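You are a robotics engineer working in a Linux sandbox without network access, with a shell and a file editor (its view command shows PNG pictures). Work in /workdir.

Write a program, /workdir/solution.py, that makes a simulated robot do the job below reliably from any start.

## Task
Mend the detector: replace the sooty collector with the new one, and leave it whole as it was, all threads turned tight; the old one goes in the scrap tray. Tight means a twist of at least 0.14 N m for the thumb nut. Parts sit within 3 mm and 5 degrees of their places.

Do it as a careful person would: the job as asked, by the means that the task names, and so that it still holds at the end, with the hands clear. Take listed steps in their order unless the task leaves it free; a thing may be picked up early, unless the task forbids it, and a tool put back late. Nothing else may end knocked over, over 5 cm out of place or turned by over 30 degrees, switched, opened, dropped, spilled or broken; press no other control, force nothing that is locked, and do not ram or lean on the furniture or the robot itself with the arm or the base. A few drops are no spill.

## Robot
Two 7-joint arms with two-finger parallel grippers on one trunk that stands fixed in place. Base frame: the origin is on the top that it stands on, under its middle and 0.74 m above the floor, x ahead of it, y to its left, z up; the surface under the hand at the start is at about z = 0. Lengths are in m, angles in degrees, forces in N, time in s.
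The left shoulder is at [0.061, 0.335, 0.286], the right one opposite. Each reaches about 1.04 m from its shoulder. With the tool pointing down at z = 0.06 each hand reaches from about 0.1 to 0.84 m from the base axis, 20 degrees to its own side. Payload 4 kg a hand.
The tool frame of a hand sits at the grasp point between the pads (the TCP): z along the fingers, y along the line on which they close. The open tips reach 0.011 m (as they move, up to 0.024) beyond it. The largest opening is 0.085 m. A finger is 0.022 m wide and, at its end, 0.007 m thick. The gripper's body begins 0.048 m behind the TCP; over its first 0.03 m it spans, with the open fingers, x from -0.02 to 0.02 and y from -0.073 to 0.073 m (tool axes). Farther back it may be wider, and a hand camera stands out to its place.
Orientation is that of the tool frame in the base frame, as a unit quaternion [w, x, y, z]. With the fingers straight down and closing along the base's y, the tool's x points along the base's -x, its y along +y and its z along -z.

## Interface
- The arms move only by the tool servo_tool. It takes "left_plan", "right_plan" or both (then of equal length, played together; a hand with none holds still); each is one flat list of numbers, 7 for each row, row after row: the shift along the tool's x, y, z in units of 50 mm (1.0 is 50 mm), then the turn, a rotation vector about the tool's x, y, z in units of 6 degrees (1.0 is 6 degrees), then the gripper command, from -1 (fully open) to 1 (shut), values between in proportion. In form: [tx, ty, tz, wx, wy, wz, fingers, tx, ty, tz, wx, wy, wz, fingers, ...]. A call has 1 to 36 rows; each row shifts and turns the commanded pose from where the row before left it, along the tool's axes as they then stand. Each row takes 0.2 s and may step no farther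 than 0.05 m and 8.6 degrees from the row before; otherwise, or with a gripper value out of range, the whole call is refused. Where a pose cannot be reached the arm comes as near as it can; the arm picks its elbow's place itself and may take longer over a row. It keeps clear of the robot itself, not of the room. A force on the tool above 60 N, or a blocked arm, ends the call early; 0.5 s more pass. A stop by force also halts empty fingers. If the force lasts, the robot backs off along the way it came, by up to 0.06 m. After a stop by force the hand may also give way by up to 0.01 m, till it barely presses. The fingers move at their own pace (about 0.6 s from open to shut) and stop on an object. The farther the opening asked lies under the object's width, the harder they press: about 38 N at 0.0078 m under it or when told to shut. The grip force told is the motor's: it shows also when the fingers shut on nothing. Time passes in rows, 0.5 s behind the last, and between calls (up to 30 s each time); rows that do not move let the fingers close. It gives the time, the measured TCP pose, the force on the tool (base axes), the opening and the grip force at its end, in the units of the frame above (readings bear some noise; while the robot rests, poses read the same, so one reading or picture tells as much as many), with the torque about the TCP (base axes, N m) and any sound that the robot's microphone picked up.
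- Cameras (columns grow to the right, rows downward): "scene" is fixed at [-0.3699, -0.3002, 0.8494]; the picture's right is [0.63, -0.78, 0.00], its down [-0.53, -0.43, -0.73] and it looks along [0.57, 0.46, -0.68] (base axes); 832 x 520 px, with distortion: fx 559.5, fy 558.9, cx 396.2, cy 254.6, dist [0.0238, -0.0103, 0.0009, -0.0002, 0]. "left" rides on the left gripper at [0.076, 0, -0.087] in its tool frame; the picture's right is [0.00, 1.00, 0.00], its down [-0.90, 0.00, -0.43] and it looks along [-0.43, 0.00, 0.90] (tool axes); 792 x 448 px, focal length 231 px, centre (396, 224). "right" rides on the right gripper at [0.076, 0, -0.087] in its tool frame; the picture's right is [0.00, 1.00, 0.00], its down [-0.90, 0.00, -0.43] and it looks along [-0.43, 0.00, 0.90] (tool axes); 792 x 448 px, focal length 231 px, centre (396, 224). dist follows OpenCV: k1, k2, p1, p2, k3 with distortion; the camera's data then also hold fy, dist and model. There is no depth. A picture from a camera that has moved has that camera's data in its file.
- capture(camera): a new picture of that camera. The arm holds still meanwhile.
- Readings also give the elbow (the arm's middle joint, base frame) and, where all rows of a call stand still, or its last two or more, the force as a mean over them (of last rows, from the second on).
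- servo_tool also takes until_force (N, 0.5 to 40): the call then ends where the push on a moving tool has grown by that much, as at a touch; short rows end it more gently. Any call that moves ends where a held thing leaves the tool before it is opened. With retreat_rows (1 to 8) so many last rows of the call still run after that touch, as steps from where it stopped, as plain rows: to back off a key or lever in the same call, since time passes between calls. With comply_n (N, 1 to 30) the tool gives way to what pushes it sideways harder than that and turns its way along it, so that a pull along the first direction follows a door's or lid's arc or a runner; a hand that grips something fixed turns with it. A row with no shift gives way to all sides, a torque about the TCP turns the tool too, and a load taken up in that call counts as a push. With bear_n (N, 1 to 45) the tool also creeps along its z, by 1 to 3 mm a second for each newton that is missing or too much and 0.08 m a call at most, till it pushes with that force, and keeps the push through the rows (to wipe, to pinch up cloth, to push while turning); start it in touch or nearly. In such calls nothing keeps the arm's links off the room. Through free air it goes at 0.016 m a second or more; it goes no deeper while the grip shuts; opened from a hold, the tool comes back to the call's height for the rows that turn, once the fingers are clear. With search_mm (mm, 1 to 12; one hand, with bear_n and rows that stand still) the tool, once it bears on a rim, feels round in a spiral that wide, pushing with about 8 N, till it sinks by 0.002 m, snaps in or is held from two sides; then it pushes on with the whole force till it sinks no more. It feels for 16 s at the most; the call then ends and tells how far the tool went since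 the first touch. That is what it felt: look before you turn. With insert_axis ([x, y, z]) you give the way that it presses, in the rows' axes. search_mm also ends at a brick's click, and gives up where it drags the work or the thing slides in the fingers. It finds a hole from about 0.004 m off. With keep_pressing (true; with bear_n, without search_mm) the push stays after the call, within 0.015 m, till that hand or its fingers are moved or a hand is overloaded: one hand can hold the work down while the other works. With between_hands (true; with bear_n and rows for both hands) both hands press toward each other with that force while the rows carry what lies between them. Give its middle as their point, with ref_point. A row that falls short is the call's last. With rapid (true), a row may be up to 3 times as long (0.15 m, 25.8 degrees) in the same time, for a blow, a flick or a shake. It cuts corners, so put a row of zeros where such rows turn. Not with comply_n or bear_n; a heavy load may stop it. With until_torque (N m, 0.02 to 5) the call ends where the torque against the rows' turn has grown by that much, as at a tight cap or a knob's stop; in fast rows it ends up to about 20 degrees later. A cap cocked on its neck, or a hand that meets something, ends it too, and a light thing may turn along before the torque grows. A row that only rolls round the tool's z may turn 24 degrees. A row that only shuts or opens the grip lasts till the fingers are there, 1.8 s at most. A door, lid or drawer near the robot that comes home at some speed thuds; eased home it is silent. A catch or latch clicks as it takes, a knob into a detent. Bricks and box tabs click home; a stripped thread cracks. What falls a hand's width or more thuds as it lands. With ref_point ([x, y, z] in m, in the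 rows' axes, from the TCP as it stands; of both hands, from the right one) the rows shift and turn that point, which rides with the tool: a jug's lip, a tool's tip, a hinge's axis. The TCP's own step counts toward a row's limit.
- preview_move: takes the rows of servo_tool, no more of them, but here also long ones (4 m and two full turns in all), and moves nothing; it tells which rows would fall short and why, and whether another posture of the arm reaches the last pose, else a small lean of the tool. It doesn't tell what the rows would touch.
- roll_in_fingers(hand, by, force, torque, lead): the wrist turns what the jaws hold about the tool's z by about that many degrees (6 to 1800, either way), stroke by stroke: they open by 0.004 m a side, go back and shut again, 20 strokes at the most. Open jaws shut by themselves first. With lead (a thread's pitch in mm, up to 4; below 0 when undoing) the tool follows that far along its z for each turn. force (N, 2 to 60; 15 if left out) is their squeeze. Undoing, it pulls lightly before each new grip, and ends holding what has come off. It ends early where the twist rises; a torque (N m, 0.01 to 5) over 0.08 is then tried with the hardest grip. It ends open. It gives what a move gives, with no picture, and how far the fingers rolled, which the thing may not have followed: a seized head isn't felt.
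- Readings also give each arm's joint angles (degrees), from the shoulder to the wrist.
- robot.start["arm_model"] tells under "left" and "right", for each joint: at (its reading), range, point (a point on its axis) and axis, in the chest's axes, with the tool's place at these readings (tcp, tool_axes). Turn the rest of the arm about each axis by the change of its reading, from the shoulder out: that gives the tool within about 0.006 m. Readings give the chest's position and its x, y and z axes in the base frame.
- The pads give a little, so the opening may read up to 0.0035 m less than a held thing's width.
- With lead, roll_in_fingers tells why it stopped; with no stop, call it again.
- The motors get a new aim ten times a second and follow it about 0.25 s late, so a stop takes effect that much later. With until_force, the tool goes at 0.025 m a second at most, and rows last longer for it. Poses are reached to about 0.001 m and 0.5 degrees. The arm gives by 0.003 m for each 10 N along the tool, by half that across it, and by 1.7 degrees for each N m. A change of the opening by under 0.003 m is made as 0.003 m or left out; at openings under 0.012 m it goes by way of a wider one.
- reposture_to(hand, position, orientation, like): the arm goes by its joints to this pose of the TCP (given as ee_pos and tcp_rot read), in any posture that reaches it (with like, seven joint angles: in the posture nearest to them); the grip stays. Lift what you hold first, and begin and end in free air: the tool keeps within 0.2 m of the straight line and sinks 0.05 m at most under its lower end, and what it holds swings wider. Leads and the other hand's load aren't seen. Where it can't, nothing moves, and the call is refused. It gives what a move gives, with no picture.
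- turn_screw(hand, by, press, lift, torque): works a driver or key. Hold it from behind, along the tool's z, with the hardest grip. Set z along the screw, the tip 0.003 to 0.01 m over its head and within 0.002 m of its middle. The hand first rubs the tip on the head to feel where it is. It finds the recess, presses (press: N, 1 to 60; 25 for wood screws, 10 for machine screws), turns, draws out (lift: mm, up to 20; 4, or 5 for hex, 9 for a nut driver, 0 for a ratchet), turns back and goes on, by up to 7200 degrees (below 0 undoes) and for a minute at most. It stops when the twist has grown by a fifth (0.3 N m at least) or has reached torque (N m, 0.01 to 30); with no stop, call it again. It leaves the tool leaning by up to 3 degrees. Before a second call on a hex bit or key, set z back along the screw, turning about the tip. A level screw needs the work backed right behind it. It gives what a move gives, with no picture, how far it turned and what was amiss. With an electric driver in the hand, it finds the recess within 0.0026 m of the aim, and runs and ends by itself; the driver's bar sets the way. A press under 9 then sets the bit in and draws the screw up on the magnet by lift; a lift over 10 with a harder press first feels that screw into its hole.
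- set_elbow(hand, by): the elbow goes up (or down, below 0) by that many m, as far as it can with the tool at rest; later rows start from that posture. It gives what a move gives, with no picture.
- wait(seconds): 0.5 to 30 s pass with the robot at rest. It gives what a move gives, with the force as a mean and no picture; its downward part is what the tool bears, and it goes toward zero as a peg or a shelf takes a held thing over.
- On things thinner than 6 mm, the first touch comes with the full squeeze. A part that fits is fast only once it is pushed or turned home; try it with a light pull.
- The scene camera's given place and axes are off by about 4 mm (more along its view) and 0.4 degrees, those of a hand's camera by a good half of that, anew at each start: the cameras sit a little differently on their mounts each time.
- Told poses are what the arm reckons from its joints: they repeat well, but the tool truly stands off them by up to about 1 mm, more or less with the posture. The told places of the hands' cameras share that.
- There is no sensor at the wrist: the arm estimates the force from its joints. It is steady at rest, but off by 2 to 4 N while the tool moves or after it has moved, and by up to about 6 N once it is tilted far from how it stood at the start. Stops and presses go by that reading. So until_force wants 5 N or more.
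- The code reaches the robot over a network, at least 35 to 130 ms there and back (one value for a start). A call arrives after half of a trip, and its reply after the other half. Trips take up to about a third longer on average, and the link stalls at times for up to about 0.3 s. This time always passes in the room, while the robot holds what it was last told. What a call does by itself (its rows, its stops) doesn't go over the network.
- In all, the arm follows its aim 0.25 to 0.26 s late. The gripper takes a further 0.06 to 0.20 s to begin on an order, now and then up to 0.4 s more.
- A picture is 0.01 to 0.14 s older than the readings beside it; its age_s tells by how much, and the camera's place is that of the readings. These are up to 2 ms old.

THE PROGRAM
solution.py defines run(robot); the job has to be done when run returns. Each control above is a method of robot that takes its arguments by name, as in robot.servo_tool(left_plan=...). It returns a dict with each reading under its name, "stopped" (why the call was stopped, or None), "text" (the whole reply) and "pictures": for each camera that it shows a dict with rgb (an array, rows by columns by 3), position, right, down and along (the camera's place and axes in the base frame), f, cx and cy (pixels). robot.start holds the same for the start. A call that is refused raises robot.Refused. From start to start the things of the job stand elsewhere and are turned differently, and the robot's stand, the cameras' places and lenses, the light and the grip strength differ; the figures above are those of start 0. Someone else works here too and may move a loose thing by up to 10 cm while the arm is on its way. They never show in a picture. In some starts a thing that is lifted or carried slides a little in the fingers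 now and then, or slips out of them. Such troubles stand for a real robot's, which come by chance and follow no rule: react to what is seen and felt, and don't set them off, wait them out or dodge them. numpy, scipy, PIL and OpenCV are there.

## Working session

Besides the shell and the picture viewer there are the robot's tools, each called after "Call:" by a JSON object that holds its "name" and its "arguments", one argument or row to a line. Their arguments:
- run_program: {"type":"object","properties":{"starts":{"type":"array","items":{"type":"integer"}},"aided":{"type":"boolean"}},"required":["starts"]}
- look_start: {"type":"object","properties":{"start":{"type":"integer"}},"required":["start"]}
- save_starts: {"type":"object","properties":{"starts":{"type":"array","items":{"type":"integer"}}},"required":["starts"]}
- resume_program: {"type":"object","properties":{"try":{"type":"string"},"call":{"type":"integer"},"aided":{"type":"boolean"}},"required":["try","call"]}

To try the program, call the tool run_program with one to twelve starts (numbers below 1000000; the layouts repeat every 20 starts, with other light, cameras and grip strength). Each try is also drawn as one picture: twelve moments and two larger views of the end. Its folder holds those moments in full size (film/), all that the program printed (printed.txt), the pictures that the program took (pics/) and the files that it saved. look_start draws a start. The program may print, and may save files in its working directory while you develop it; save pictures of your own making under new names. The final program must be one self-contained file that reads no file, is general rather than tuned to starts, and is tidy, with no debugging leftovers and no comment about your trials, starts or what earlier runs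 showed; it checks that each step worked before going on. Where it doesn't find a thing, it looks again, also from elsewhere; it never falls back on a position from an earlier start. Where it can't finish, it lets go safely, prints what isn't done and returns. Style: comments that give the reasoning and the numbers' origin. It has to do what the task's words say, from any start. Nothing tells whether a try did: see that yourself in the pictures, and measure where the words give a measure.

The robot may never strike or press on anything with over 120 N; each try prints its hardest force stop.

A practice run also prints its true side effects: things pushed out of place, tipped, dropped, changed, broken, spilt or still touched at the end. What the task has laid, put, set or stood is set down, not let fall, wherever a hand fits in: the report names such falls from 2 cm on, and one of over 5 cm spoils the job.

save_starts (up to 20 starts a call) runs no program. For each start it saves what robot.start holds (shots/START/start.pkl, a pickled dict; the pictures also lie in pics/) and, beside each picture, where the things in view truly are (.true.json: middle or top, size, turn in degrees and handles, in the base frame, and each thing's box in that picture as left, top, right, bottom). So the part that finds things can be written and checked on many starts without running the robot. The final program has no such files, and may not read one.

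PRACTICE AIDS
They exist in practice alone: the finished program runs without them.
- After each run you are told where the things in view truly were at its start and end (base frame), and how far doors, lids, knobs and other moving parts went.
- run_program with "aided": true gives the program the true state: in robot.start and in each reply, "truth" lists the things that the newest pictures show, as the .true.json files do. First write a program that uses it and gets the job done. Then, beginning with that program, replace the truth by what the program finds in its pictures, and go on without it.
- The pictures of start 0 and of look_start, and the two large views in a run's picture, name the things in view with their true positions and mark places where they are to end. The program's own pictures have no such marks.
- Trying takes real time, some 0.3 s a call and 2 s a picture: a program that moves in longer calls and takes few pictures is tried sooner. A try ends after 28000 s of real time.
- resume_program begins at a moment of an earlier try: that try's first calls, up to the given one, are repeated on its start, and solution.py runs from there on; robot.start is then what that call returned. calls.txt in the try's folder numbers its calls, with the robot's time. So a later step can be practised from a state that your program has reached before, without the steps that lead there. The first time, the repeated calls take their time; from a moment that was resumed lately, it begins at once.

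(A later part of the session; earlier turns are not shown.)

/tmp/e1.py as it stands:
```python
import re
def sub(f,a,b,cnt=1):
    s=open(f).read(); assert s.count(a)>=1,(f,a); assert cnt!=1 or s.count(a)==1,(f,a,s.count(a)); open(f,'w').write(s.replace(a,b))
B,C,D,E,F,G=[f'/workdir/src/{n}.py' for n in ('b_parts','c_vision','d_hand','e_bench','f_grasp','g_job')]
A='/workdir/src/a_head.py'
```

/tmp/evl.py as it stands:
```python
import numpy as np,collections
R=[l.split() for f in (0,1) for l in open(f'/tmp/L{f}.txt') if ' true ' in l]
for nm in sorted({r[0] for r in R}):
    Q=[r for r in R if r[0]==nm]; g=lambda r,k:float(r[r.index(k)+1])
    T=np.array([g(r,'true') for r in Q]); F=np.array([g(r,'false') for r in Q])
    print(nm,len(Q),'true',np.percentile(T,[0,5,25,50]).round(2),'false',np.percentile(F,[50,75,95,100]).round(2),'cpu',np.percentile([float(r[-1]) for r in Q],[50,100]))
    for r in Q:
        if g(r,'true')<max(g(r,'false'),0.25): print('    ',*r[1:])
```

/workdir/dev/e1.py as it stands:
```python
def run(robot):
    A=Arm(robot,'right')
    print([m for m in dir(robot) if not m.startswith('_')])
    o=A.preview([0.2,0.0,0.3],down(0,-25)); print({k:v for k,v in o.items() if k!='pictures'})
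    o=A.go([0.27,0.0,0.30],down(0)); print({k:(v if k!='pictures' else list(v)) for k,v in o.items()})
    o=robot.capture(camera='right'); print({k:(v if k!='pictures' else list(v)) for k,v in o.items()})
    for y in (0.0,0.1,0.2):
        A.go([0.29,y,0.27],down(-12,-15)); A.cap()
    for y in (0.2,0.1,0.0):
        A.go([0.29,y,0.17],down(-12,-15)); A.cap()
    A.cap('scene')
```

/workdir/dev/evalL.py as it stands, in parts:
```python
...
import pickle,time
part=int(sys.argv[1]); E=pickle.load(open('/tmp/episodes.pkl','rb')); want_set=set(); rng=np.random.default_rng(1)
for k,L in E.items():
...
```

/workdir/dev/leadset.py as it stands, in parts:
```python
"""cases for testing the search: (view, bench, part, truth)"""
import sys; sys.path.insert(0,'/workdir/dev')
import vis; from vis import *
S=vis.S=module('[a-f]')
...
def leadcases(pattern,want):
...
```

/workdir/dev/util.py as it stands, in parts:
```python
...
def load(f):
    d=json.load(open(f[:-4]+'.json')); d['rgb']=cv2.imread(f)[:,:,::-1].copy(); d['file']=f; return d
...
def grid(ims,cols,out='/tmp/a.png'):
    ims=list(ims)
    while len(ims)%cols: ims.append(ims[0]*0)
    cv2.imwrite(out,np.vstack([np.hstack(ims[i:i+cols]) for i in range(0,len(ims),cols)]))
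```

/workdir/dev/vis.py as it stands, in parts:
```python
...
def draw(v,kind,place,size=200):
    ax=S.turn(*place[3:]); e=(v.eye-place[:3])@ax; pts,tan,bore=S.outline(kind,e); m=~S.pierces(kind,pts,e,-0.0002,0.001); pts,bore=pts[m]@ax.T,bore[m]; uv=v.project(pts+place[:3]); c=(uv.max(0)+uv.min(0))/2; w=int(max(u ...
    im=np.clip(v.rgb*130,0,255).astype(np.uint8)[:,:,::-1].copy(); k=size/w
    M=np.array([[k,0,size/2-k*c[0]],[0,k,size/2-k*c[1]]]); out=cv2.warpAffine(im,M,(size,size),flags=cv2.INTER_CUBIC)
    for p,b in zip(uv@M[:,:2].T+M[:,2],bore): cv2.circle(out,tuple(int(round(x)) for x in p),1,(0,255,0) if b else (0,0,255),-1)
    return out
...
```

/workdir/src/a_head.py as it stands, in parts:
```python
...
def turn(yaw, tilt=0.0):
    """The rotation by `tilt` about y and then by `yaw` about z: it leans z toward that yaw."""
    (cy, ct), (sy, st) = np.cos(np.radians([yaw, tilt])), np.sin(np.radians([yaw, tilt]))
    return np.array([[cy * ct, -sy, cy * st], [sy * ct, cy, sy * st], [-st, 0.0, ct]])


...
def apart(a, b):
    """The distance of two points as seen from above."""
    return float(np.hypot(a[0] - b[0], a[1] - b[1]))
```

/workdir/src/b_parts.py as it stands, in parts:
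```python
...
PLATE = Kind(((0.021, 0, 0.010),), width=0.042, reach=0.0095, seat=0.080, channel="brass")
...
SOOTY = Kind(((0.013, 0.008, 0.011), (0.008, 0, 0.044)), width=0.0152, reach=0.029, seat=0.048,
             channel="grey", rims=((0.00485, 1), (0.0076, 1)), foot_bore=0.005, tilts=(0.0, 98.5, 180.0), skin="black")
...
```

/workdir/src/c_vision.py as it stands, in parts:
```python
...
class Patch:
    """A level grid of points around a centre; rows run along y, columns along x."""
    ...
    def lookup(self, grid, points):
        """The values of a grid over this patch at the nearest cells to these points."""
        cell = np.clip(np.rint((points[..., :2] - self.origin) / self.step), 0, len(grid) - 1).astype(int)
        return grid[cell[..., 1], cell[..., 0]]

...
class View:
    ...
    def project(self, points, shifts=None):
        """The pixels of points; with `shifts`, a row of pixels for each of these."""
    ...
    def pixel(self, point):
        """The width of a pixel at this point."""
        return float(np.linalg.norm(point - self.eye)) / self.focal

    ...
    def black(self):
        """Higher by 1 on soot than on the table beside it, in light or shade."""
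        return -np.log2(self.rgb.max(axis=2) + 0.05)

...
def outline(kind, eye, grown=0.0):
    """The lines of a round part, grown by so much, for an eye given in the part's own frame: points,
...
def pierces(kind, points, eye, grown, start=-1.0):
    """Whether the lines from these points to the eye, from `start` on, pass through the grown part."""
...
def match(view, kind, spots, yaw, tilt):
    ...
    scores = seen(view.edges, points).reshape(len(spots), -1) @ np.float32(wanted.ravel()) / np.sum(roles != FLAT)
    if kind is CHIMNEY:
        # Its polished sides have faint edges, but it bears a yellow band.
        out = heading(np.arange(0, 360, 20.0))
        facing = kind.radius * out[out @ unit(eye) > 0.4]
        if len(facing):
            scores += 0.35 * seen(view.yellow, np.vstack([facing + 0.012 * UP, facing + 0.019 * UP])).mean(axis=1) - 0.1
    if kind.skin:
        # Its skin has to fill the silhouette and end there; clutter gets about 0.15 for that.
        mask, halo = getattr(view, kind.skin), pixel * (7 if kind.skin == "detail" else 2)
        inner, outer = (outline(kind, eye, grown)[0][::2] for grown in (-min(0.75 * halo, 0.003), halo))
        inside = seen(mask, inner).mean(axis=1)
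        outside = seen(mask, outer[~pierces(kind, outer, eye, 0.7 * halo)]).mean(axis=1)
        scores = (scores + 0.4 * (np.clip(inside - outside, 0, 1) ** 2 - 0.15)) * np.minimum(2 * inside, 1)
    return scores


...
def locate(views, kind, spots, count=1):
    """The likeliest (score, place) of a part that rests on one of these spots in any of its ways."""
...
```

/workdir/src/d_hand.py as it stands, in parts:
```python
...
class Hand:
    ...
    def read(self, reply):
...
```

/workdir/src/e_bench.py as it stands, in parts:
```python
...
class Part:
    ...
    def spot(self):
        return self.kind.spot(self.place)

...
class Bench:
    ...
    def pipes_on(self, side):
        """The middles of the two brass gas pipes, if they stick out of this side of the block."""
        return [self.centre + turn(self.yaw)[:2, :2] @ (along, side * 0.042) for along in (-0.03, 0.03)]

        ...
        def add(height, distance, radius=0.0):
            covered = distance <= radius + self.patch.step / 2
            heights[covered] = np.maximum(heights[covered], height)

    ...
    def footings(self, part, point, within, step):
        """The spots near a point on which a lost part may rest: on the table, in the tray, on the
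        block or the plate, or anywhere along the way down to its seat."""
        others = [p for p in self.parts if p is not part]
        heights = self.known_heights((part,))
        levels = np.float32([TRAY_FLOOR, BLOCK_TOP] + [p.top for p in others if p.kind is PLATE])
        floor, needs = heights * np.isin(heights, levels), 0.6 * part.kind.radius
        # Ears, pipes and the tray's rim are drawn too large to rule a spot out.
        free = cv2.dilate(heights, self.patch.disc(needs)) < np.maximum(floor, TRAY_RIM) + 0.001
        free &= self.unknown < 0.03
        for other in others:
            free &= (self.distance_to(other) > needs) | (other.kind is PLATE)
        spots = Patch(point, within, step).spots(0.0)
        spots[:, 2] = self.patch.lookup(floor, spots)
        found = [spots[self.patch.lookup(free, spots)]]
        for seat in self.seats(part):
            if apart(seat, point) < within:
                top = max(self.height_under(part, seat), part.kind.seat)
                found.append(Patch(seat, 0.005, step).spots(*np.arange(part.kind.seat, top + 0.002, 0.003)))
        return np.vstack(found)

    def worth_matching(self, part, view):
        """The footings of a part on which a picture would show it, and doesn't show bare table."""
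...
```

View /tmp/a.png

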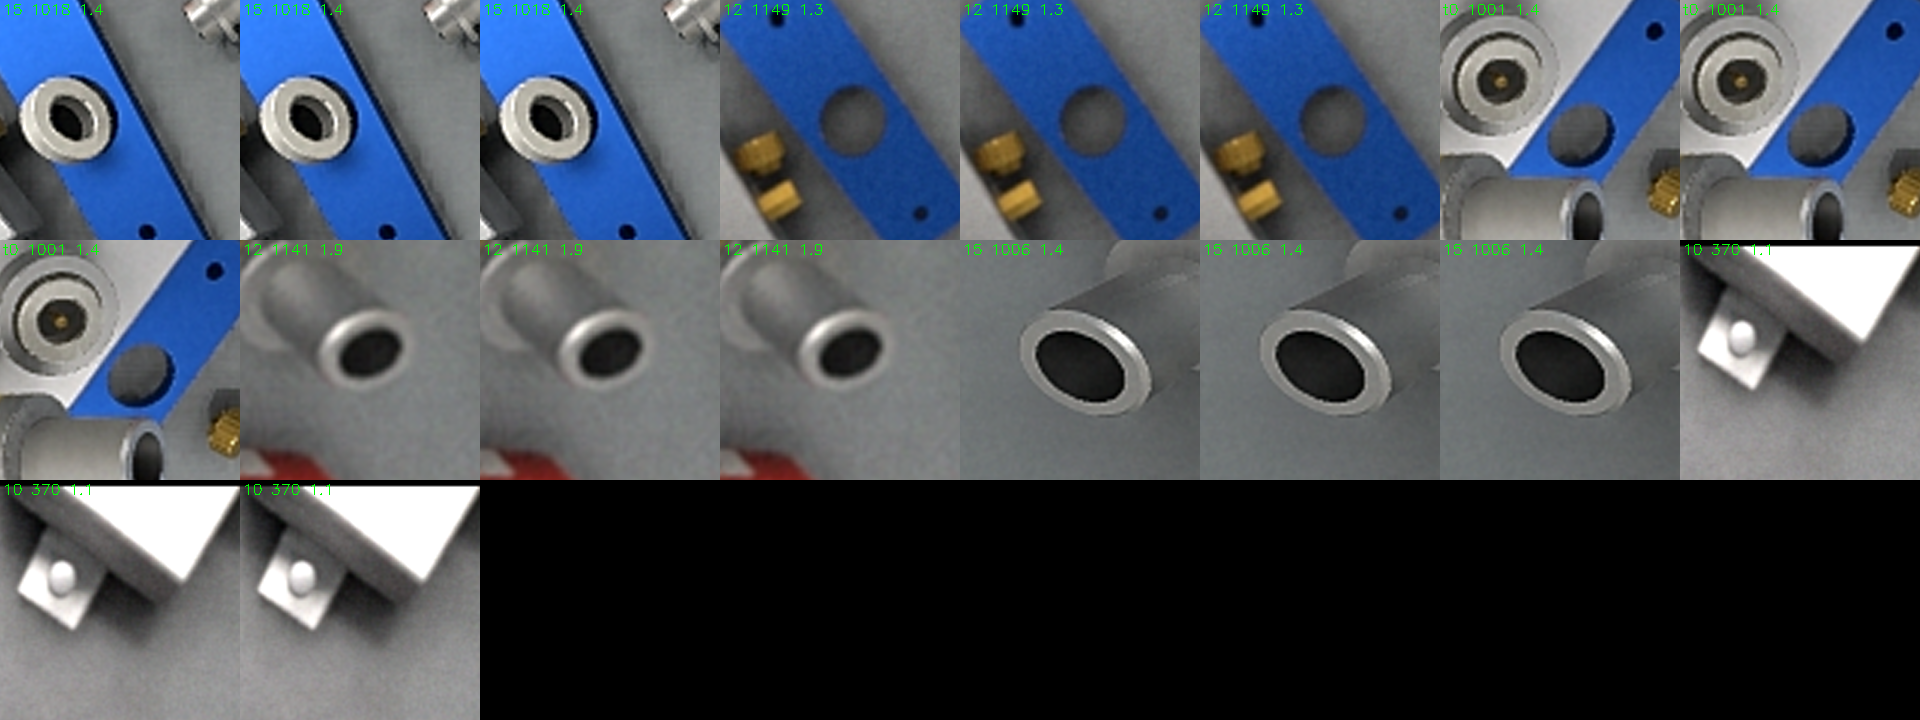

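```bash
cd /workdir && cat > /tmp/s1.py <<'E'
import sys; sys.path.insert(0,'/workdir/dev')
from leadset import *
import pickle
E=pickle.load(open('/tmp/episodes.pkl','rb')); want_set=set(); rng=np.random.default_rng(1)
for k,L in E.items():
    if k[1].startswith('sooty'):
        far=[s for s in L if s['d']>0.26]; near=[s for s in L if 0.15<s['d']<=0.26]
        for s in far[:2]+near[:1]: want_set.add((k[0],s['n'],k[2]))
want=lambda s,t:(s['run'],s['n'],tuple(np.round(t['centre'],3))) in want_set
def io(v,kind,pl):
    axes=S.turn(*pl[3:]); foot=pl[:3]; eye=(v.eye-foot)@axes; halo=2*v.pixel(foot)
    inner,outer=(S.outline(kind,eye,g)[0][::2] for g in (-min(0.75*halo,0.003),halo)); outer=outer[~S.pierces(kind,outer,eye,0.7*halo)]
    def seen(im,p):
        uv=v.project(p@axes.T+foot).astype(np.float32)[None]; return cv2.remap(im,uv[...,0],uv[...,1],cv2.INTER_LINEAR)[0]
    m=v.rgb.max(axis=2)
    return np.percentile(seen(m,inner),[25,50,75,90]).round(2),np.percentile(seen(m,outer),[10,25,50]).round(2)
ims=[]
for run in sorted({w[0] for w in want_set}):
  for s,v,b,p,t in leadcases(run,want):
    c=np.array(t['centre']); b.pipes=b.pipes_on(1 if run.endswith('19') else -1)
    spots=b.worth_matching(p,v)
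    if not len(spots): continue
    for sc,pl in S.locate([v],p.kind,spots,4):
        d=S.apart(p.kind.spot(pl),c)
        if sc>0.35:
            print(run,s['n'],'TRUE ' if d<0.025 else 'false','%.2f'%sc,int(pl[4]),*io(v,p.kind,pl))
            o=draw(v,p.kind,pl,160); cv2.putText(o,f"{'T' if d<0.025 else 'F'} {sc:.2f}",(2,14),0,0.5,(0,255,0),1); ims.append(o)
grid(ims[:60],10)
E
python /tmp/s1.py | sort -k3,3 -k4,4 | cut -c1-110
```

```text
031_start0 1017 TRUE  0.35 98 [0.36 0.6  0.74 1.01] [0.66 0.71 0.88]
031_start12 1153 TRUE  0.36 159 [0.16 0.22 0.33 0.4 ] [0.29 0.34 0.41]
031_start12 1270 TRUE  0.36 110 [0.32 0.38 0.53 1.03] [0.6  0.67 0.87]
031_start15 940 TRUE  0.36 98 [0.25 0.42 0.51 0.55] [0.31 0.41 0.59]
024_start15 313 TRUE  0.37 125 [0.31 0.36 0.94 1.06] [0.58 0.74 0.85]
031_start12 1141 TRUE  0.37 10 [0.15 0.19 0.23 0.54] [0.23 0.3  0.36]
031_start12 1247 TRUE  0.38 98 [0.24 0.37 0.96 1.02] [0.4  0.79 0.95]
031_start0 1169 TRUE  0.39 98 [0.26 0.75 0.88 0.91] [0.55 0.78 0.83]
023_start2 193 TRUE  0.40 118 [0.33 0.37 0.9  0.98] [0.63 0.75 0.95]
031_start8 771 TRUE  0.40 98 [0.2  0.37 0.52 0.57] [0.33 0.42 0.56]
029_start4 237 TRUE  0.41 98 [0.23 0.38 0.6  0.87] [0.33 0.54 0.69]
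029_start3 386 TRUE  0.42 98 [0.26 0.3  0.89 0.95] [0.72 0.79 0.88]
031_start0 1101 TRUE  0.42 98 [0.2  0.29 0.47 1.21] [0.27 0.36 1.16]
029_start4 237 TRUE  0.44 110 [0.22 0.38 1.2  1.23] [0.42 0.59 0.99]
031_start15 936 TRUE  0.44 98 [0.29 0.42 0.54 0.76] [0.36 0.46 0.84]
029_start1 770 TRUE  0.45 71 [0.31 0.35 1.07 1.11] [0.86 0.98 1.04]
031_start12 1230 TRUE  0.45 159 [0.31 0.36 0.49 0.79] [0.5  0.77 0.8 ]
031_start15 966 TRUE  0.45 159 [0.29 0.32 0.42 0.76] [0.42 0.76 0.81]
029_start1 356 TRUE  0.46 110 [0.22 0.34 1.21 1.29] [0.34 0.72 1.12]
029_start3 252 TRUE  0.46 92 [0.29 0.34 1.07 1.13] [0.78 1.02 1.07]
031_start12 1247 TRUE  0.46 98 [0.23 0.3  0.93 1.02] [0.49 0.8  0.97]
023_start19 248 TRUE  0.47 98 [0.16 0.18 0.85 0.89] [0.53 0.63 0.71]
031_start12 1081 TRUE  0.47 0 [0.34 0.45 0.49 1.  ] [0.39 0.5  0.87]
031_start12 1247 TRUE  0.47 98 [0.23 0.3  0.36 0.52] [0.37 0.57 0.84]
024_start19 262 TRUE  0.48 122 [0.34 0.39 1.16 1.24] [0.66 0.97 1.05]
024_start19 266 TRUE  0.48 98 [0.17 0.19 0.87 0.92] [0.58 0.67 0.74]
029_start1 356 TRUE  0.48 118 [0.22 0.39 1.17 1.2 ] [0.5  0.55 1.1 ]
029_start3 237 TRUE  0.48 125 [0.33 0.38 1.11 1.14] [0.67 0.85 1.01]
031_start15 998 TRUE  0.48 164 [0.29 0.33 0.36 0.44] [0.45 0.61 0.7 ]
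031_start8 820 TRUE  0.48 98 [0.19 0.26 0.93 1.25] [0.32 0.42 0.97]
024_start15 714 TRUE  0.49 125 [0.3  0.36 1.03 1.14] [0.68 0.79 0.97]
031_start12 1191 TRUE  0.49 18 [0.28 0.32 0.45 0.7 ] [0.34 0.65 0.77]
031_start15 1018 TRUE  0.49 180 [0.22 0.31 0.6  0.74] [0.34 0.41 0.88]
024_start15 313 TRUE  0.50 122 [0.32 0.37 1.02 1.13] [0.69 0.85 1.02]
031_start12 1141 TRUE  0.50 71 [0.15 0.17 0.25 0.28] [0.28 0.32 0.46]
023_start19 244 TRUE  0.51 128 [0.33 0.38 1.15 1.18] [0.78 1.03 1.09]
024_start15 714 TRUE  0.51 116 [0.26 0.36 0.59 0.84] [0.52 0.61 0.74]
031_start0 993 TRUE  0.51 164 [0.23 0.32 0.53 0.77] [0.39 0.64 0.77]
031_start8 820 TRUE  0.51 15 [0.18 0.28 0.33 0.42] [0.32 0.44 0.51]
023_start15 299 TRUE  0.52 122 [0.27 0.3  0.86 0.96] [0.86 0.9  0.94]
031_start12 1077 TRUE  0.52 168 [0.27 0.45 0.55 0.59] [0.35 0.51 1.05]
024_start15 313 TRUE  0.53 116 [0.32 0.37 0.88 1.22] [0.75 0.9  1.01]
024_start19 262 TRUE  0.53 125 [0.32 0.38 1.1  1.14] [0.76 0.93 1.05]
028_start10 537 TRUE  0.53 150 [0.23 0.28 0.49 0.8 ] [0.62 0.77 0.82]
029_start1 770 TRUE  0.53 128 [0.32 0.35 1.04 1.11] [0.93 0.95 1.03]
029_start4 237 TRUE  0.53 128 [0.25 0.41 0.63 1.01] [0.68 0.96 1.04]
023_start15 299 TRUE  0.54 125 [0.27 0.3  1.03 1.05] [0.8  0.83 0.92]
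023_start15 320 TRUE  0.54 125 [0.3  0.35 1.14 1.19] [0.87 0.96 1.04]
024_start2 215 TRUE  0.54 128 [0.31 0.35 0.53 0.85] [0.69 0.81 0.92]
023_start10 475 TRUE  0.55 98 [0.19 0.33 1.41 1.45] [0.46 0.62 0.96]
023_start15 320 TRUE  0.55 128 [0.32 0.37 0.96 1.04] [0.98 1.02 1.05]
031_start0 1197 TRUE  0.55 164 [0.16 0.2  0.43 0.5 ] [0.48 0.57 0.6 ]
029_start3 237 TRUE  0.56 128 [0.33 0.38 0.57 0.93] [0.87 0.92 1.03]
029_start3 386 TRUE  0.56 98 [0.24 0.29 0.42 0.83] [0.47 0.65 0.86]
031_start0 1101 TRUE  0.56 71 [0.2  0.31 0.54 0.65] [0.35 0.63 0.86]
031_start8 816 TRUE  0.56 29 [0.23 0.28 0.35 0.39] [0.45 0.52 0.57]
023_start19 248 TRUE  0.57 98 [0.15 0.18 0.21 0.27] [0.25 0.41 0.67]
024_start19 266 TRUE  0.57 98 [0.13 0.18 0.22 0.33] [0.25 0.36 0.7 ]
029_start1 770 TRUE  0.57 128 [0.32 0.34 0.61 0.97] [0.94 0.98 1.04]
031_start0 1165 TRUE  0.57 162 [0.17 0.21 0.32 0.7 ] [0.45 0.53 0.72]
023_start19 244 TRUE  0.58 128 [0.34 0.38 0.52 0.95] [1.04 1.07 1.11]
024_start19 262 TRUE  0.58 128 [0.33 0.36 0.52 0.9 ] [0.99 1.01 1.04]
031_start12 1358 TRUE  0.58 98 [0.21 0.3  0.38 0.95] [0.57 0.75 0.9 ]
029_start1 356 TRUE  0.59 169 [0.23 0.38 0.68 0.89] [0.51 0.88 1.1 ]
031_start12 1077 TRUE  0.60 0 [0.28 0.35 0.41 0.46] [0.32 0.43 0.51]
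031_start12 1270 TRUE  0.62 162 [0.24 0.34 0.48 0.71] [0.53 0.74 0.84]
028_start10 537 TRUE  0.65 98 [0.23 0.26 0.28 0.34] [0.69 0.72 0.81]
031_start12 1358 TRUE  0.66 158 [0.22 0.31 0.44 0.56] [0.67 0.76 0.84]
031_start15 1018 TRUE  0.66 98 [0.21 0.31 0.35 0.39] [0.27 0.57 0.78]
031_start12 1149 TRUE  0.69 98 [0.13 0.18 0.21 0.24] [0.23 0.29 0.37]
031_start8 832 TRUE  0.70 116 [0.27 0.34 0.38 0.41] [0.5  0.52 0.67]
023_start19 259 TRUE  0.74 0 [0.27 0.37 0.65 0.66] [0.67 0.69 0.97]
031_start15 1006 TRUE  0.74 98 [0.27 0.31 0.36 0.56] [0.59 0.63 0.67]
031_start8 775 TRUE  0.74 0 [0.25 0.33 0.37 0.45] [0.37 0.43 0.54]
024_start19 277 TRUE  0.75 0 [0.27 0.34 0.64 0.65] [0.66 0.67 0.96]
031_start12 1191 TRUE  0.75 98 [0.26 0.31 0.36 0.41] [0.56 0.65 0.87]
031_start8 820 TRUE  0.75 113 [0.13 0.26 0.34 0.42] [0.4  0.47 0.66]
031_start12 1153 TRUE  0.77 98 [0.12 0.18 0.22 0.25] [0.28 0.34 0.4 ]
031_start15 998 TRUE  0.78 104 [0.26 0.33 0.38 0.41] [0.43 0.68 0.72]
031_start8 816 TRUE  0.78 116 [0.21 0.28 0.35 0.38] [0.49 0.53 0.69]
031_start0 1101 TRUE  0.80 98 [0.16 0.24 0.32 0.44] [0.32 0.48 1.14]
029_start3 252 TRUE  0.81 0 [0.29 0.33 0.37 0.43] [0.   0.95 1.02]
031_start12 1081 TRUE  0.81 0 [0.24 0.3  0.34 0.39] [0.3  0.38 0.49]
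031_start12 1247 TRUE  0.82 0 [0.2  0.29 0.36 0.4 ] [0.48 0.7  0.88]
031_start8 771 TRUE  0.83 0 [0.24 0.3  0.35 0.4 ] [0.41 0.46 0.52]
031_start0 993 TRUE  0.86 98 [0.22 0.32 0.38 0.43] [0.61 0.67 0.79]
031_start8 801 TRUE  0.86 0 [0.23 0.32 0.35 0.38] [0.43 0.75 0.81]
029_start3 386 TRUE  0.88 0 [0.24 0.28 0.31 0.36] [0.74 0.8  0.88]
031_start0 1001 TRUE  0.89 98 [0.18 0.29 0.35 0.38] [0.52 0.56 0.77]
031_start0 1488 TRUE  0.89 0 [0.29 0.35 0.4  0.43] [0.71 0.78 0.85]
029_start1 407 TRUE  0.90 0 [0.28 0.32 0.36 0.4 ] [0.89 0.97 1.07]
031_start12 1124 TRUE  0.90 0 [0.28 0.36 0.43 0.45] [0.59 0.81 1.01]
023_start19 248 TRUE  0.91 0 [0.15 0.18 0.23 0.25] [0.53 0.6  0.69]
028_start10 537 TRUE  0.91 0 [0.23 0.26 0.29 0.31] [0.76 0.79 0.81]
031_start0 1165 TRUE  0.91 0 [0.16 0.21 0.26 0.34] [0.49 0.56 0.68]
024_start19 266 TRUE  0.92 0 [0.17 0.19 0.22 0.28] [0.56 0.66 0.7 ]
031_start12 1358 TRUE  0.93 0 [0.19 0.29 0.33 0.41] [0.56 0.75 0.88]
031_start15 966 TRUE  0.95 0 [0.28 0.32 0.35 0.37] [0.64 0.67 0.74]
023_start10 475 TRUE  0.96 0 [0.28 0.43 0.56 0.62] [0.72 1.18 1.32]
028_start10 411 TRUE  0.96 0 [0.41 0.49 0.56 0.6 ] [1.14 1.21 1.24]
031_start12 1230 TRUE  0.96 0 [0.33 0.36 0.4  0.47] [0.74 0.76 0.81]
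024_start2 215 TRUE  0.97 0 [0.28 0.34 0.4  0.47] [0.65 0.68 0.83]
029_start4 237 TRUE  0.97 0 [0.26 0.36 0.44 0.52] [0.65 0.84 1.01]
024_start10 370 TRUE  0.98 0 [0.46 0.56 0.64 0.68] [1.24 1.34 1.37]
031_start0 1197 TRUE  0.98 0 [0.16 0.18 0.27 0.3 ] [0.43 0.48 0.51]
023_start2 193 TRUE  0.99 0 [0.33 0.36 0.46 0.48] [0.66 0.82 1.04]
024_start15 714 TRUE  0.99 0 [0.28 0.33 0.39 0.43] [0.73 0.87 0.9 ]
029_start3 237 TRUE  0.99 0 [0.34 0.38 0.44 0.49] [0.85 0.97 1.03]
031_start15 940 TRUE  0.99 0 [0.29 0.31 0.38 0.46] [0.57 0.6  0.79]
031_start15 936 TRUE  1.00 0 [0.35 0.4  0.49 0.53] [0.62 0.67 0.88]
023_start15 299 TRUE  1.01 0 [0.27 0.31 0.36 0.39] [0.83 0.88 0.9 ]
024_start15 313 TRUE  1.02 0 [0.29 0.34 0.41 0.47] [0.77 0.9  0.93]
023_start15 320 TRUE  1.03 0 [0.32 0.36 0.43 0.48] [0.96 0.99 1.04]
029_start1 770 TRUE  1.03 0 [0.31 0.36 0.39 0.44] [0.94 0.96 1.01]
031_start12 1270 TRUE  1.03 0 [0.28 0.35 0.43 0.47] [0.59 0.72 0.84]
023_start19 244 TRUE  1.04 0 [0.33 0.38 0.42 0.5 ] [0.99 1.09 1.11]
023_start15 269 TRUE  1.05 0 [0.23 0.27 0.38 0.46] [0.68 0.84 1.04]
029_start1 356 TRUE  1.05 0 [0.23 0.29 0.39 0.46] [0.73 0.95 1.08]
024_start19 262 TRUE  1.06 0 [0.32 0.36 0.4  0.49] [0.95 1.02 1.07]
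029_start3 252 false 0.36 162 [0.32 0.47 1.1  1.15] [1.   1.05 1.11]
031_start0 1197 false 0.37 98 [0.43 0.55 0.91 1.02] [0.45 0.91 1.01]
031_start12 1149 false 0.37 17 [0.55 0.63 0.7  0.75] [0.78 0.83 1.15]
031_start0 1017 false 0.39 128 [0.27 0.59 0.8  1.18] [0.75 0.85 1.01]
031_start8 816 false 0.39 0 [0.36 0.49 0.58 0.83] [0.51 0.56 1.25]
023_start19 244 false 0.40 98 [0.41 1.01 1.14 1.19] [0.5  1.08 1.15]
024_start10 370 false 0.40 92 [0.26 0.51 0.75 1.14] [0.   0.46 1.08]
028_start10 411 false 0.40 89 [0.22 0.45 0.6  0.93] [0.   0.4  0.98]
031_start8 832 false 0.40 20 [0.52 0.58 0.61 0.63] [0.71 0.89 0.98]
024_start19 266 false 0.41 98 [0.18 0.2  0.73 0.81] [0.18 0.43 0.69]
031_start0 1169 false 0.41 68 [0.21 0.27 0.62 0.77] [0.48 0.69 0.75]
031_start0 993 false 0.41 98 [0.5  0.7  0.78 0.89] [0.88 0.91 1.13]
031_start8 832 false 0.41 0 [0.48 0.51 0.57 0.61] [0.58 0.67 0.92]
031_start8 832 false 0.41 0 [0.49 0.61 0.68 0.77] [0.74 0.81 1.07]
023_start19 248 false 0.42 98 [0.15 0.21 0.71 0.76] [0.17 0.41 0.67]
023_start19 259 false 0.42 15 [0.46 0.5  0.7  0.99] [0.72 0.75 1.08]
024_start19 277 false 0.42 26 [0.33 0.43 0.6  0.64] [0.55 0.66 0.75]
031_start15 1006 false 0.42 161 [0.32 0.52 0.63 0.9 ] [0.62 0.66 0.97]
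031_start12 1077 false 0.43 98 [0.41 0.52 0.68 0.73] [0.66 0.76 1.22]
023_start10 475 false 0.45 180 [0.56 0.62 0.87 1.04] [0.58 0.98 1.1 ]
029_start1 407 false 0.45 0 [0.36 0.49 0.73 0.85] [0.6  0.68 0.9 ]
029_start1 407 false 0.45 98 [0.3  0.37 0.93 1.09] [0.4  1.01 1.14]
024_start19 277 false 0.46 15 [0.36 0.46 0.64 1.32] [0.59 0.71 1.25]
031_start0 1165 false 0.46 98 [0.23 0.39 0.58 0.97] [0.42 0.65 1.09]
024_start2 215 false 0.47 26 [0.53 0.61 0.68 0.69] [0.93 0.94 0.95]
031_start12 1149 false 0.48 98 [0.39 0.46 0.57 0.64] [0.6  0.67 0.97]
031_start8 801 false 0.48 0 [0.42 0.6  0.67 1.06] [0.57 0.71 1.7 ]
028_start10 411 false 0.49 98 [0.   0.17 1.12 1.71] [0.   0.   1.12]
031_start0 1001 false 0.49 98 [0.27 0.91 1.04 1.07] [0.85 0.98 1.08]
031_start0 1488 false 0.49 98 [0.29 0.33 0.46 0.59] [0.36 0.53 0.9 ]
031_start12 1124 false 0.49 80 [0.35 0.49 1.39 1.44] [0.79 1.22 1.29]
031_start8 801 false 0.49 98 [0.35 0.61 1.61 1.69] [1.4  1.45 1.52]
023_start10 475 false 0.50 98 [0.4  0.51 0.63 0.88] [0.67 0.84 1.21]
031_start8 801 false 0.50 6 [0.5  0.56 0.65 0.7 ] [0.71 0.74 1.16]
024_start10 370 false 0.51 107 [0.   0.14 0.24 0.99] [0. 0. 0.]
031_start0 1165 false 0.51 122 [0.17 0.85 1.09 1.29] [0.93 0.96 1.12]
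031_start12 1141 false 0.51 165 [0.56 0.59 0.64 0.72] [0.97 0.99 1.02]
031_start15 936 false 0.51 98 [0.35 0.48 0.57 0.85] [0.62 0.66 1.25]
031_start15 998 false 0.51 0 [0.3  0.4  0.48 0.64] [0.52 0.62 0.74]
023_start2 193 false 0.53 24 [0.52 0.61 0.68 0.74] [0.99 1.   1.02]
023_start15 269 false 0.54 15 [0.4  0.51 0.67 0.85] [0.6  0.84 0.92]
024_start10 370 false 0.54 159 [0.36 0.57 0.68 0.95] [0.69 0.77 0.94]
031_start12 1124 false 0.54 98 [0.34 0.44 0.85 1.11] [0.68 1.06 1.24]
031_start15 1006 false 0.54 80 [0.18 0.31 0.89 0.94] [0.83 0.87 0.92]
028_start10 411 false 0.55 155 [0.32 0.52 0.63 0.81] [0.61 0.72 0.89]
031_start0 1001 false 0.55 83 [0.39 0.54 0.66 1.27] [0.87 1.26 1.36]
031_start15 936 false 0.55 0 [0.33 0.45 0.67 0.83] [0.8  0.83 0.89]
031_start15 998 false 0.56 11 [0.44 0.54 0.71 0.89] [0.81 0.82 0.87]
023_start15 269 false 0.57 98 [0.39 0.51 0.63 0.75] [0.64 0.8  0.94]
031_start0 1017 false 0.57 10 [0.5  0.58 0.64 0.66] [0.93 0.95 0.98]
029_start1 407 false 0.58 98 [0.28 0.35 0.47 1.11] [0.33 0.98 1.11]
031_start12 1081 false 0.59 98 [0.19 0.67 0.84 0.88] [0.66 0.76 0.99]
031_start12 1141 false 0.59 98 [0.2  0.95 0.99 1.01] [0.96 0.97 0.99]
031_start12 1153 false 0.59 11 [0.52 0.55 0.61 0.63] [0.93 0.95 0.97]
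029_start3 252 false 0.60 98 [0.23 0.53 0.85 0.95] [0.62 0.71 0.95]
031_start15 1018 false 0.60 98 [0.15 0.45 1.34 1.61] [0.49 0.54 1.06]
031_start8 816 false 0.61 0 [0.52 0.56 0.59 0.61] [0.61 1.01 1.06]
023_start15 299 false 0.64 98 [0.12 0.93 0.95 1.37] [0.58 0.9  0.94]
023_start15 320 false 0.64 98 [0.15 1.02 1.08 1.45] [0.73 0.96 1.02]
031_start8 820 false 0.66 17 [0.43 0.5  0.56 0.6 ] [0.88 0.92 1.01]
023_start15 269 false 0.69 0 [0.4  0.73 0.8  1.57] [1.36 1.49 1.58]
031_start0 1001 false 0.69 153 [0.51 0.6  0.67 1.14] [1.32 1.36 1.43]
031_start12 1149 false 0.72 0 [0.49 0.52 0.55 0.59] [0.94 0.97 1.01]
031_start12 1230 false 0.72 11 [0.5  0.6  0.68 0.72] [1.26 1.29 1.51]
031_start15 1018 false 0.75 168 [0.4  0.81 1.39 1.45] [0.96 1.14 1.65]
```

View /tmp/a.png

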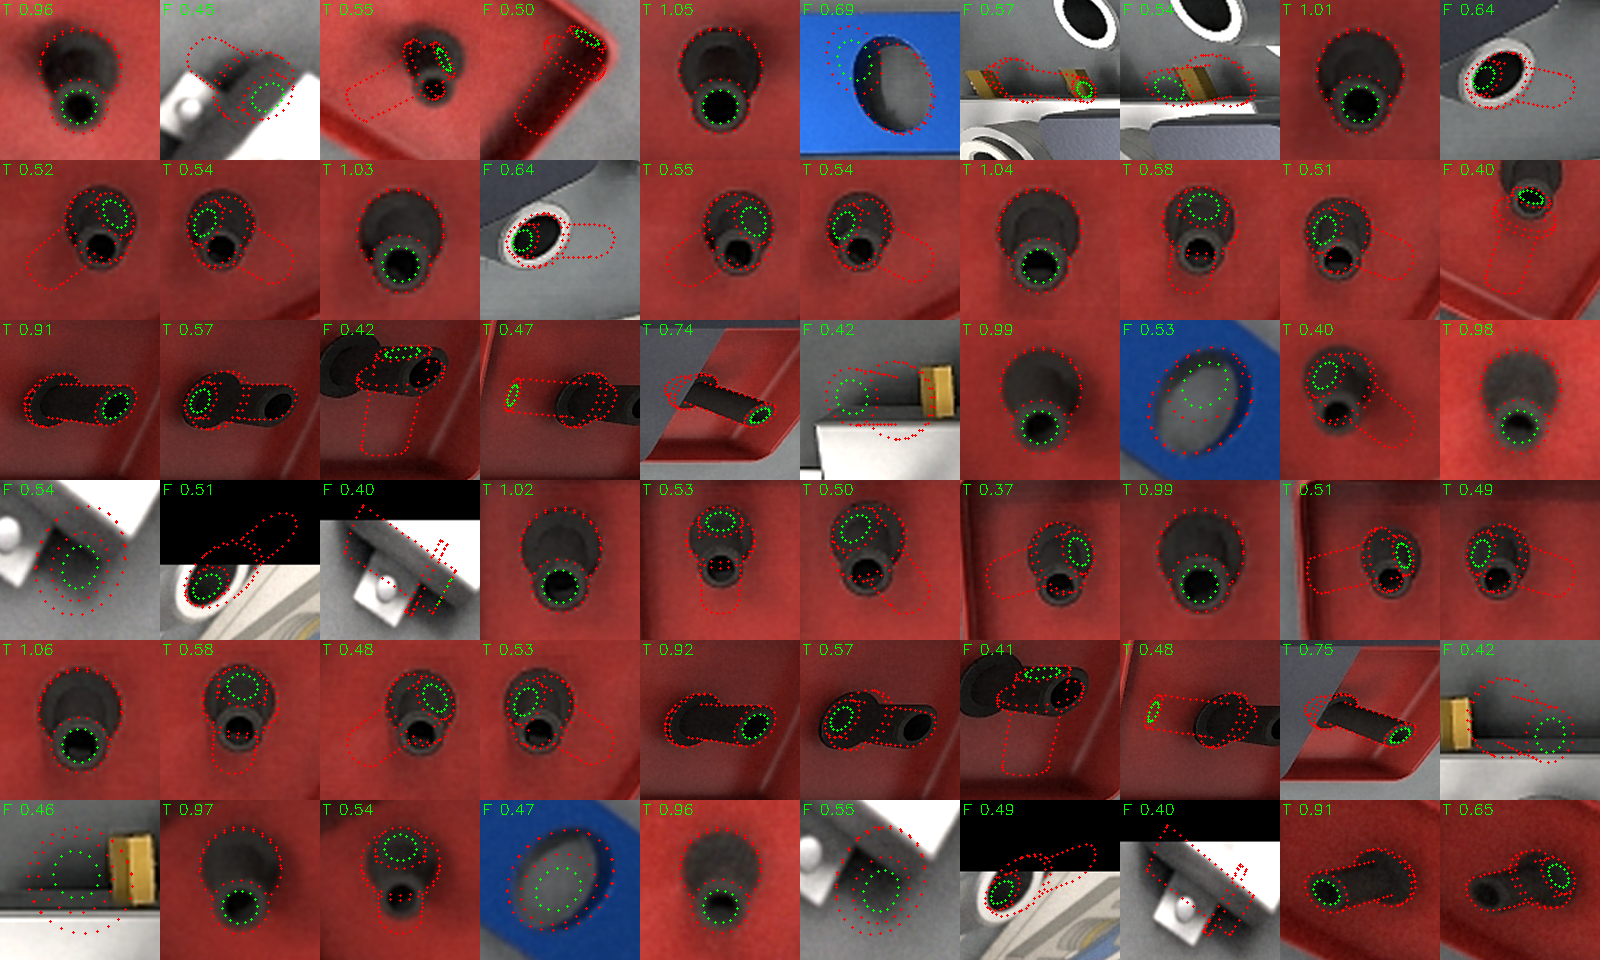

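```bash
cd /workdir && cat > /tmp/s2.py <<'E'
import sys; sys.path.insert(0,'/workdir/dev')
from leadset import *
import pickle,inspect
E=pickle.load(open('/tmp/episodes.pkl','rb')); want_set=set()
for k,L in E.items():
    if k[1].startswith('sooty'):
        far=[s for s in L if s['d']>0.26]; near=[s for s in L if 0.15<s['d']<=0.26]
        for s in far[:2]+near[:1]: want_set.add((k[0],s['n'],k[2]))
want=lambda s,t:(s['run'],s['n'],tuple(np.round(t['centre'],3))) in want_set
C=[]
for run in sorted({w[0] for w in want_set}):
  for s,v,b,p,t in leadcases(run,want):
    b.pipes=b.pipes_on(1 if run.endswith('19') else -1); spots=b.worth_matching(p,v)
    if len(spots) and (t.get('tilt',0) or len(C)%2==0): C.append((s,v,np.array(t['centre']),spots))
    elif len(spots): C.append(None)
C=[c for c in C if c]
src=inspect.getsource(S.match)
V={'cap':(lambda m:np.clip(-np.log2(m+0.05),0,2),src),
 'q25':(lambda m:-np.log2(m+0.05),src.replace('inside = seen(mask, inner).mean(axis=1)','inside = np.quantile(seen(mask, inner),0.3,axis=1)').replace('outside = seen(mask, outer[~pierces(kind, outer, eye, 0.7 * halo)]).mean(axis=1)','outside = seen(mask, outer[~pierces(kind, outer, eye, 0.7 * halo)]).mean(axis=1)')),
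 'sd':(lambda m:np.clip(-np.log2(m+0.05),0,2.2),src.replace('inside = seen(mask, inner).mean(axis=1)','q=seen(mask, inner); inside = q.mean(axis=1)-0.5*q.std(axis=1)')),
 'lin':(lambda m:np.clip((0.85-m)/0.5,0,1.4),src),
 }
for name in sys.argv[1:]:
    f,code=V[name]; exec(code,S.__dict__); T=[];F=[]
    for s,v,c,spots in C:
        v.__dict__['black']=np.float32(f(v.rgb.max(axis=2)))
        L=S.locate([v],S.SOOTY,spots,4); d=[S.apart(S.SOOTY.spot(pl),c) for _,pl in L]
        T.append(max([sc for (sc,_),x in zip(L,d) if x<0.02],default=0)); F.append(max([sc for (sc,_),x in zip(L,d) if x>0.04],default=0))
    print(name,len(T),'true',np.percentile(T,[0,5,10,25,50]).round(2),'false',np.percentile(F,[50,75,90,100]).round(2),'wins',np.mean(np.array(T)>F).round(2),flush=True)
E
(python /tmp/s2.py cap q25 & python /tmp/s2.py sd lin; wait)
```

```text
sd 34 true [0.13 0.44 0.51 0.63 0.84] false [0.2  0.28 0.42 0.59] wins 0.91
cap 34 true [0.27 0.46 0.56 0.72 0.86] false [0.31 0.48 0.54 0.64] wins 0.91
lin 34 true [0.18 0.35 0.45 0.55 0.78] false [0.24 0.35 0.45 0.55] wins 0.88
q25 34 true [0.   0.37 0.49 0.64 0.86] false [0.36 0.46 0.51 0.69] wins 0.88
```

```bash
cd /workdir && cat > /tmp/e2.py <<'E'
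exec(open('/tmp/e1.py').read())
sub(C,'''        return -np.log2(self.rgb.max(axis=2) + 0.05)''','''        return np.clip(-np.log2(self.rgb.max(axis=2) + 0.05), 0, 2.2)''')
sub(C,'''        inside = seen(mask, inner).mean(axis=1)
''','''        values = seen(mask, inner)
        inside = np.maximum(values.mean(axis=1) - 0.5 * values.std(axis=1), 0)
''')
sub(C,"# Its skin has to fill the silhouette and end there;","# Its skin has to fill the silhouette evenly and end there;")
sub(E,'''        found = [spots[self.patch.lookup(free, spots)]]
''','''        spots = spots[self.patch.lookup(free, spots)]
        # What lies half on a parked plate has its other end on the table.
        found = [spots, spots[np.isclose(spots[:, 2], PLATE.height, atol=0.003)] * [1, 1, 0]]
''')
E
python /tmp/e2.py; python /tmp/evl.py | grep -v '^    '; time (python dev/evalL.py 0 > /tmp/L0.txt 2>&1 & python dev/evalL.py 1 > /tmp/L1.txt 2>&1; wait); python /tmp/evl.py
```

```text
detec 17 true [0.36 0.4  0.49 0.56] false [0.23 0.24 0.31 0.36] cpu [2.5 3.7]
insul 28 true [0.   0.   0.46 0.64] false [0.33 0.36 0.44 0.5 ] cpu [0.7 1. ]
new 64 true [0.   0.   0.45 0.5 ] false [0.28 0.35 0.45 0.47] cpu [1.7 4.2]
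sooty 17 true [0.32 0.44 0.66 0.72] false [0.51 0.56 0.72 0.72] cpu [2.1 2.9]
thumb 60 true [0.42 0.51 0.68 0.73] false [0.21 0.3  0.38 0.45] cpu [3.1 5.8]
detec 17 true [0.36 0.4  0.49 0.56] false [0.19 0.26 0.34 0.36] cpu [2.5 3.7]
insul 28 true [0.   0.   0.46 0.64] false [0.33 0.36 0.44 0.5 ] cpu [0.7 1.1]
     031_start0 740 31 d0.29 true 0.00 0 false 0.24 0.15 0.14 0.06 0.8
     031_start0 796 31 d0.23 true 0.00 0 false 0.38 0.18 0.15 0.0 0.6
     031_start15 795 90 d0.31 true 0.00 0 false 0.40 0.08 0.15 0.0 0.9
     031_start15 803 90 d0.18 true 0.00 0 false 0.24 0.07 0.17 0.03 0.7
     031_start12 987 35 d0.39 true 0.00 0 false 0.33 0.22 0.18 0.0 1.1
new 64 true [0.   0.29 0.42 0.48] false [0.22 0.32 0.39 0.47] cpu [1.65 4.5 ]
     c 031_start15 1330 114 d0.30 true 0.00 0 false 0.37 0.07 -0.13 0.0 3.6
     c 031_start8 983 23 d0.23 true 0.00 0 false 0.37 0.13 0.14 0.05 2.1
     c 031_start8 999 23 d0.31 true 0.35 98 false 0.39 0.14 0.13 0.05 3.3
sooty 17 true [0.1  0.29 0.52 0.65] false [0.24 0.36 0.49 0.59] cpu [2.3 3.1]
     031_start0 1017 98 d0.22 true 0.10 98 false 0.38 0.08 0.15 0.0 1.8
     031_start12 1141 98 d0.30 true 0.34 98 false 0.46 0.22 0.18 0.0 2.3
     031_start12 1149 98 d0.33 true 0.47 98 false 0.59 0.22 0.18 0.01 2.8
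thumb 60 true [0.32 0.48 0.62 0.71] false [0.08 0.15 0.28 0.37] cpu [3.25 5.8 ]
real	5m51.846s
user	11m3.283s
sys	0m2.629s
```

```bash
cd /workdir && cat > /tmp/s3.py <<'E'
import sys; sys.path.insert(0,'/workdir/dev')
from leadset import *
ims=[]
for run,n,name in [('031_start0',740,'insul'),('031_start0',796,'insul'),('031_start15',795,'insul'),('031_start15',803,'insul'),('031_start12',987,'insul'),('031_start15',1330,'new'),('031_start8',983,'new'),('031_start0',1017,'sooty')]:
  for s,v,b,p,t in leadcases(run,lambda s,t:s['n']==n and t['name'].startswith(name) and 0<t['centre'][2]<0.045):
    c=np.array(t['centre']); b.pipes=b.pipes_on(-1)
    f=b.footings(p,c,0.006,0.002); w=b.worth_matching(p,v); w=w[np.linalg.norm(w[:,:2]-c[:2],axis=1)<0.006]
    print(run,n,t['centre'],t.get('tilt'),'footings',len(f),np.unique(f[:,2]),'worth',len(w), [(round(sc,2),pl.round(3)) for sc,pl in S.locate([v],p.kind,S.Patch(c,0.015,0.002).spots(0.0))])
    im=np.clip(v.rgb*130,0,255).astype(np.uint8)[:,:,::-1].copy(); u=v.project(c); k=300/(0.13/v.pixel(c))
    ims.append(cv2.warpAffine(im,np.array([[k,0,150-k*u[0]],[0,k,150-k*u[1]]]),(300,300),flags=cv2.INTER_CUBIC))
grid(ims,4)
E
python /tmp/s3.py
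```

```text
031_start0 740 [0.055, 0.205, 0.013] 31 footings 61 [0.   0.01] worth 33 [(0.21, array([4.80e-02, 2.08e-01, 1.50e-02, 1.53e+02, 9.00e+01]))]
031_start0 796 [0.055, 0.205, 0.013] 31 footings 61 [0.   0.01] worth 36 [(0.2, array([5.50e-02, 2.07e-01, 1.50e-02, 3.30e+02, 9.00e+01]))]
031_start15 795 [0.122, 0.088, 0.015] 90 footings 98 [0.   0.01] worth 54 [(0.37, array([1.14e-01, 9.00e-02, 1.50e-02, 3.46e+02, 9.00e+01]))]
031_start15 803 [0.122, 0.088, 0.015] 90 footings 98 [0.   0.01] worth 56 [(0.38, array([1.29e-01, 8.60e-02, 1.50e-02, 1.67e+02, 9.00e+01]))]
031_start12 987 [0.214, 0.248, 0.014] 35 footings 53 [0.   0.01] worth 29 [(0.19, array([2.22e-01, 2.42e-01, 1.50e-02, 2.70e+02, 9.00e+01]))]
031_start15 1330 [0.146, 0.094, 0.016] 114 footings 56 [0.   0.01] worth 29 [(0.35, array([1.260e-01, 9.000e-02, 2.300e-02, 1.400e+01, 1.105e+02]))]
031_start8 983 [0.184, 0.138, 0.023] 23 footings 42 [0.] worth 27 [(0.38, array([ 1.80000e-01,  1.41000e-01,  3.00000e-02, -7.84340e+01,
        1.22099e+02]))]
031_start0 1017 [0.189, 0.216, 0.011] 98 footings 49 [0.] worth 28 [(0.14, array([1.72e-01, 2.20e-01, 1.40e-02, 3.90e+01, 9.85e+01]))]
```

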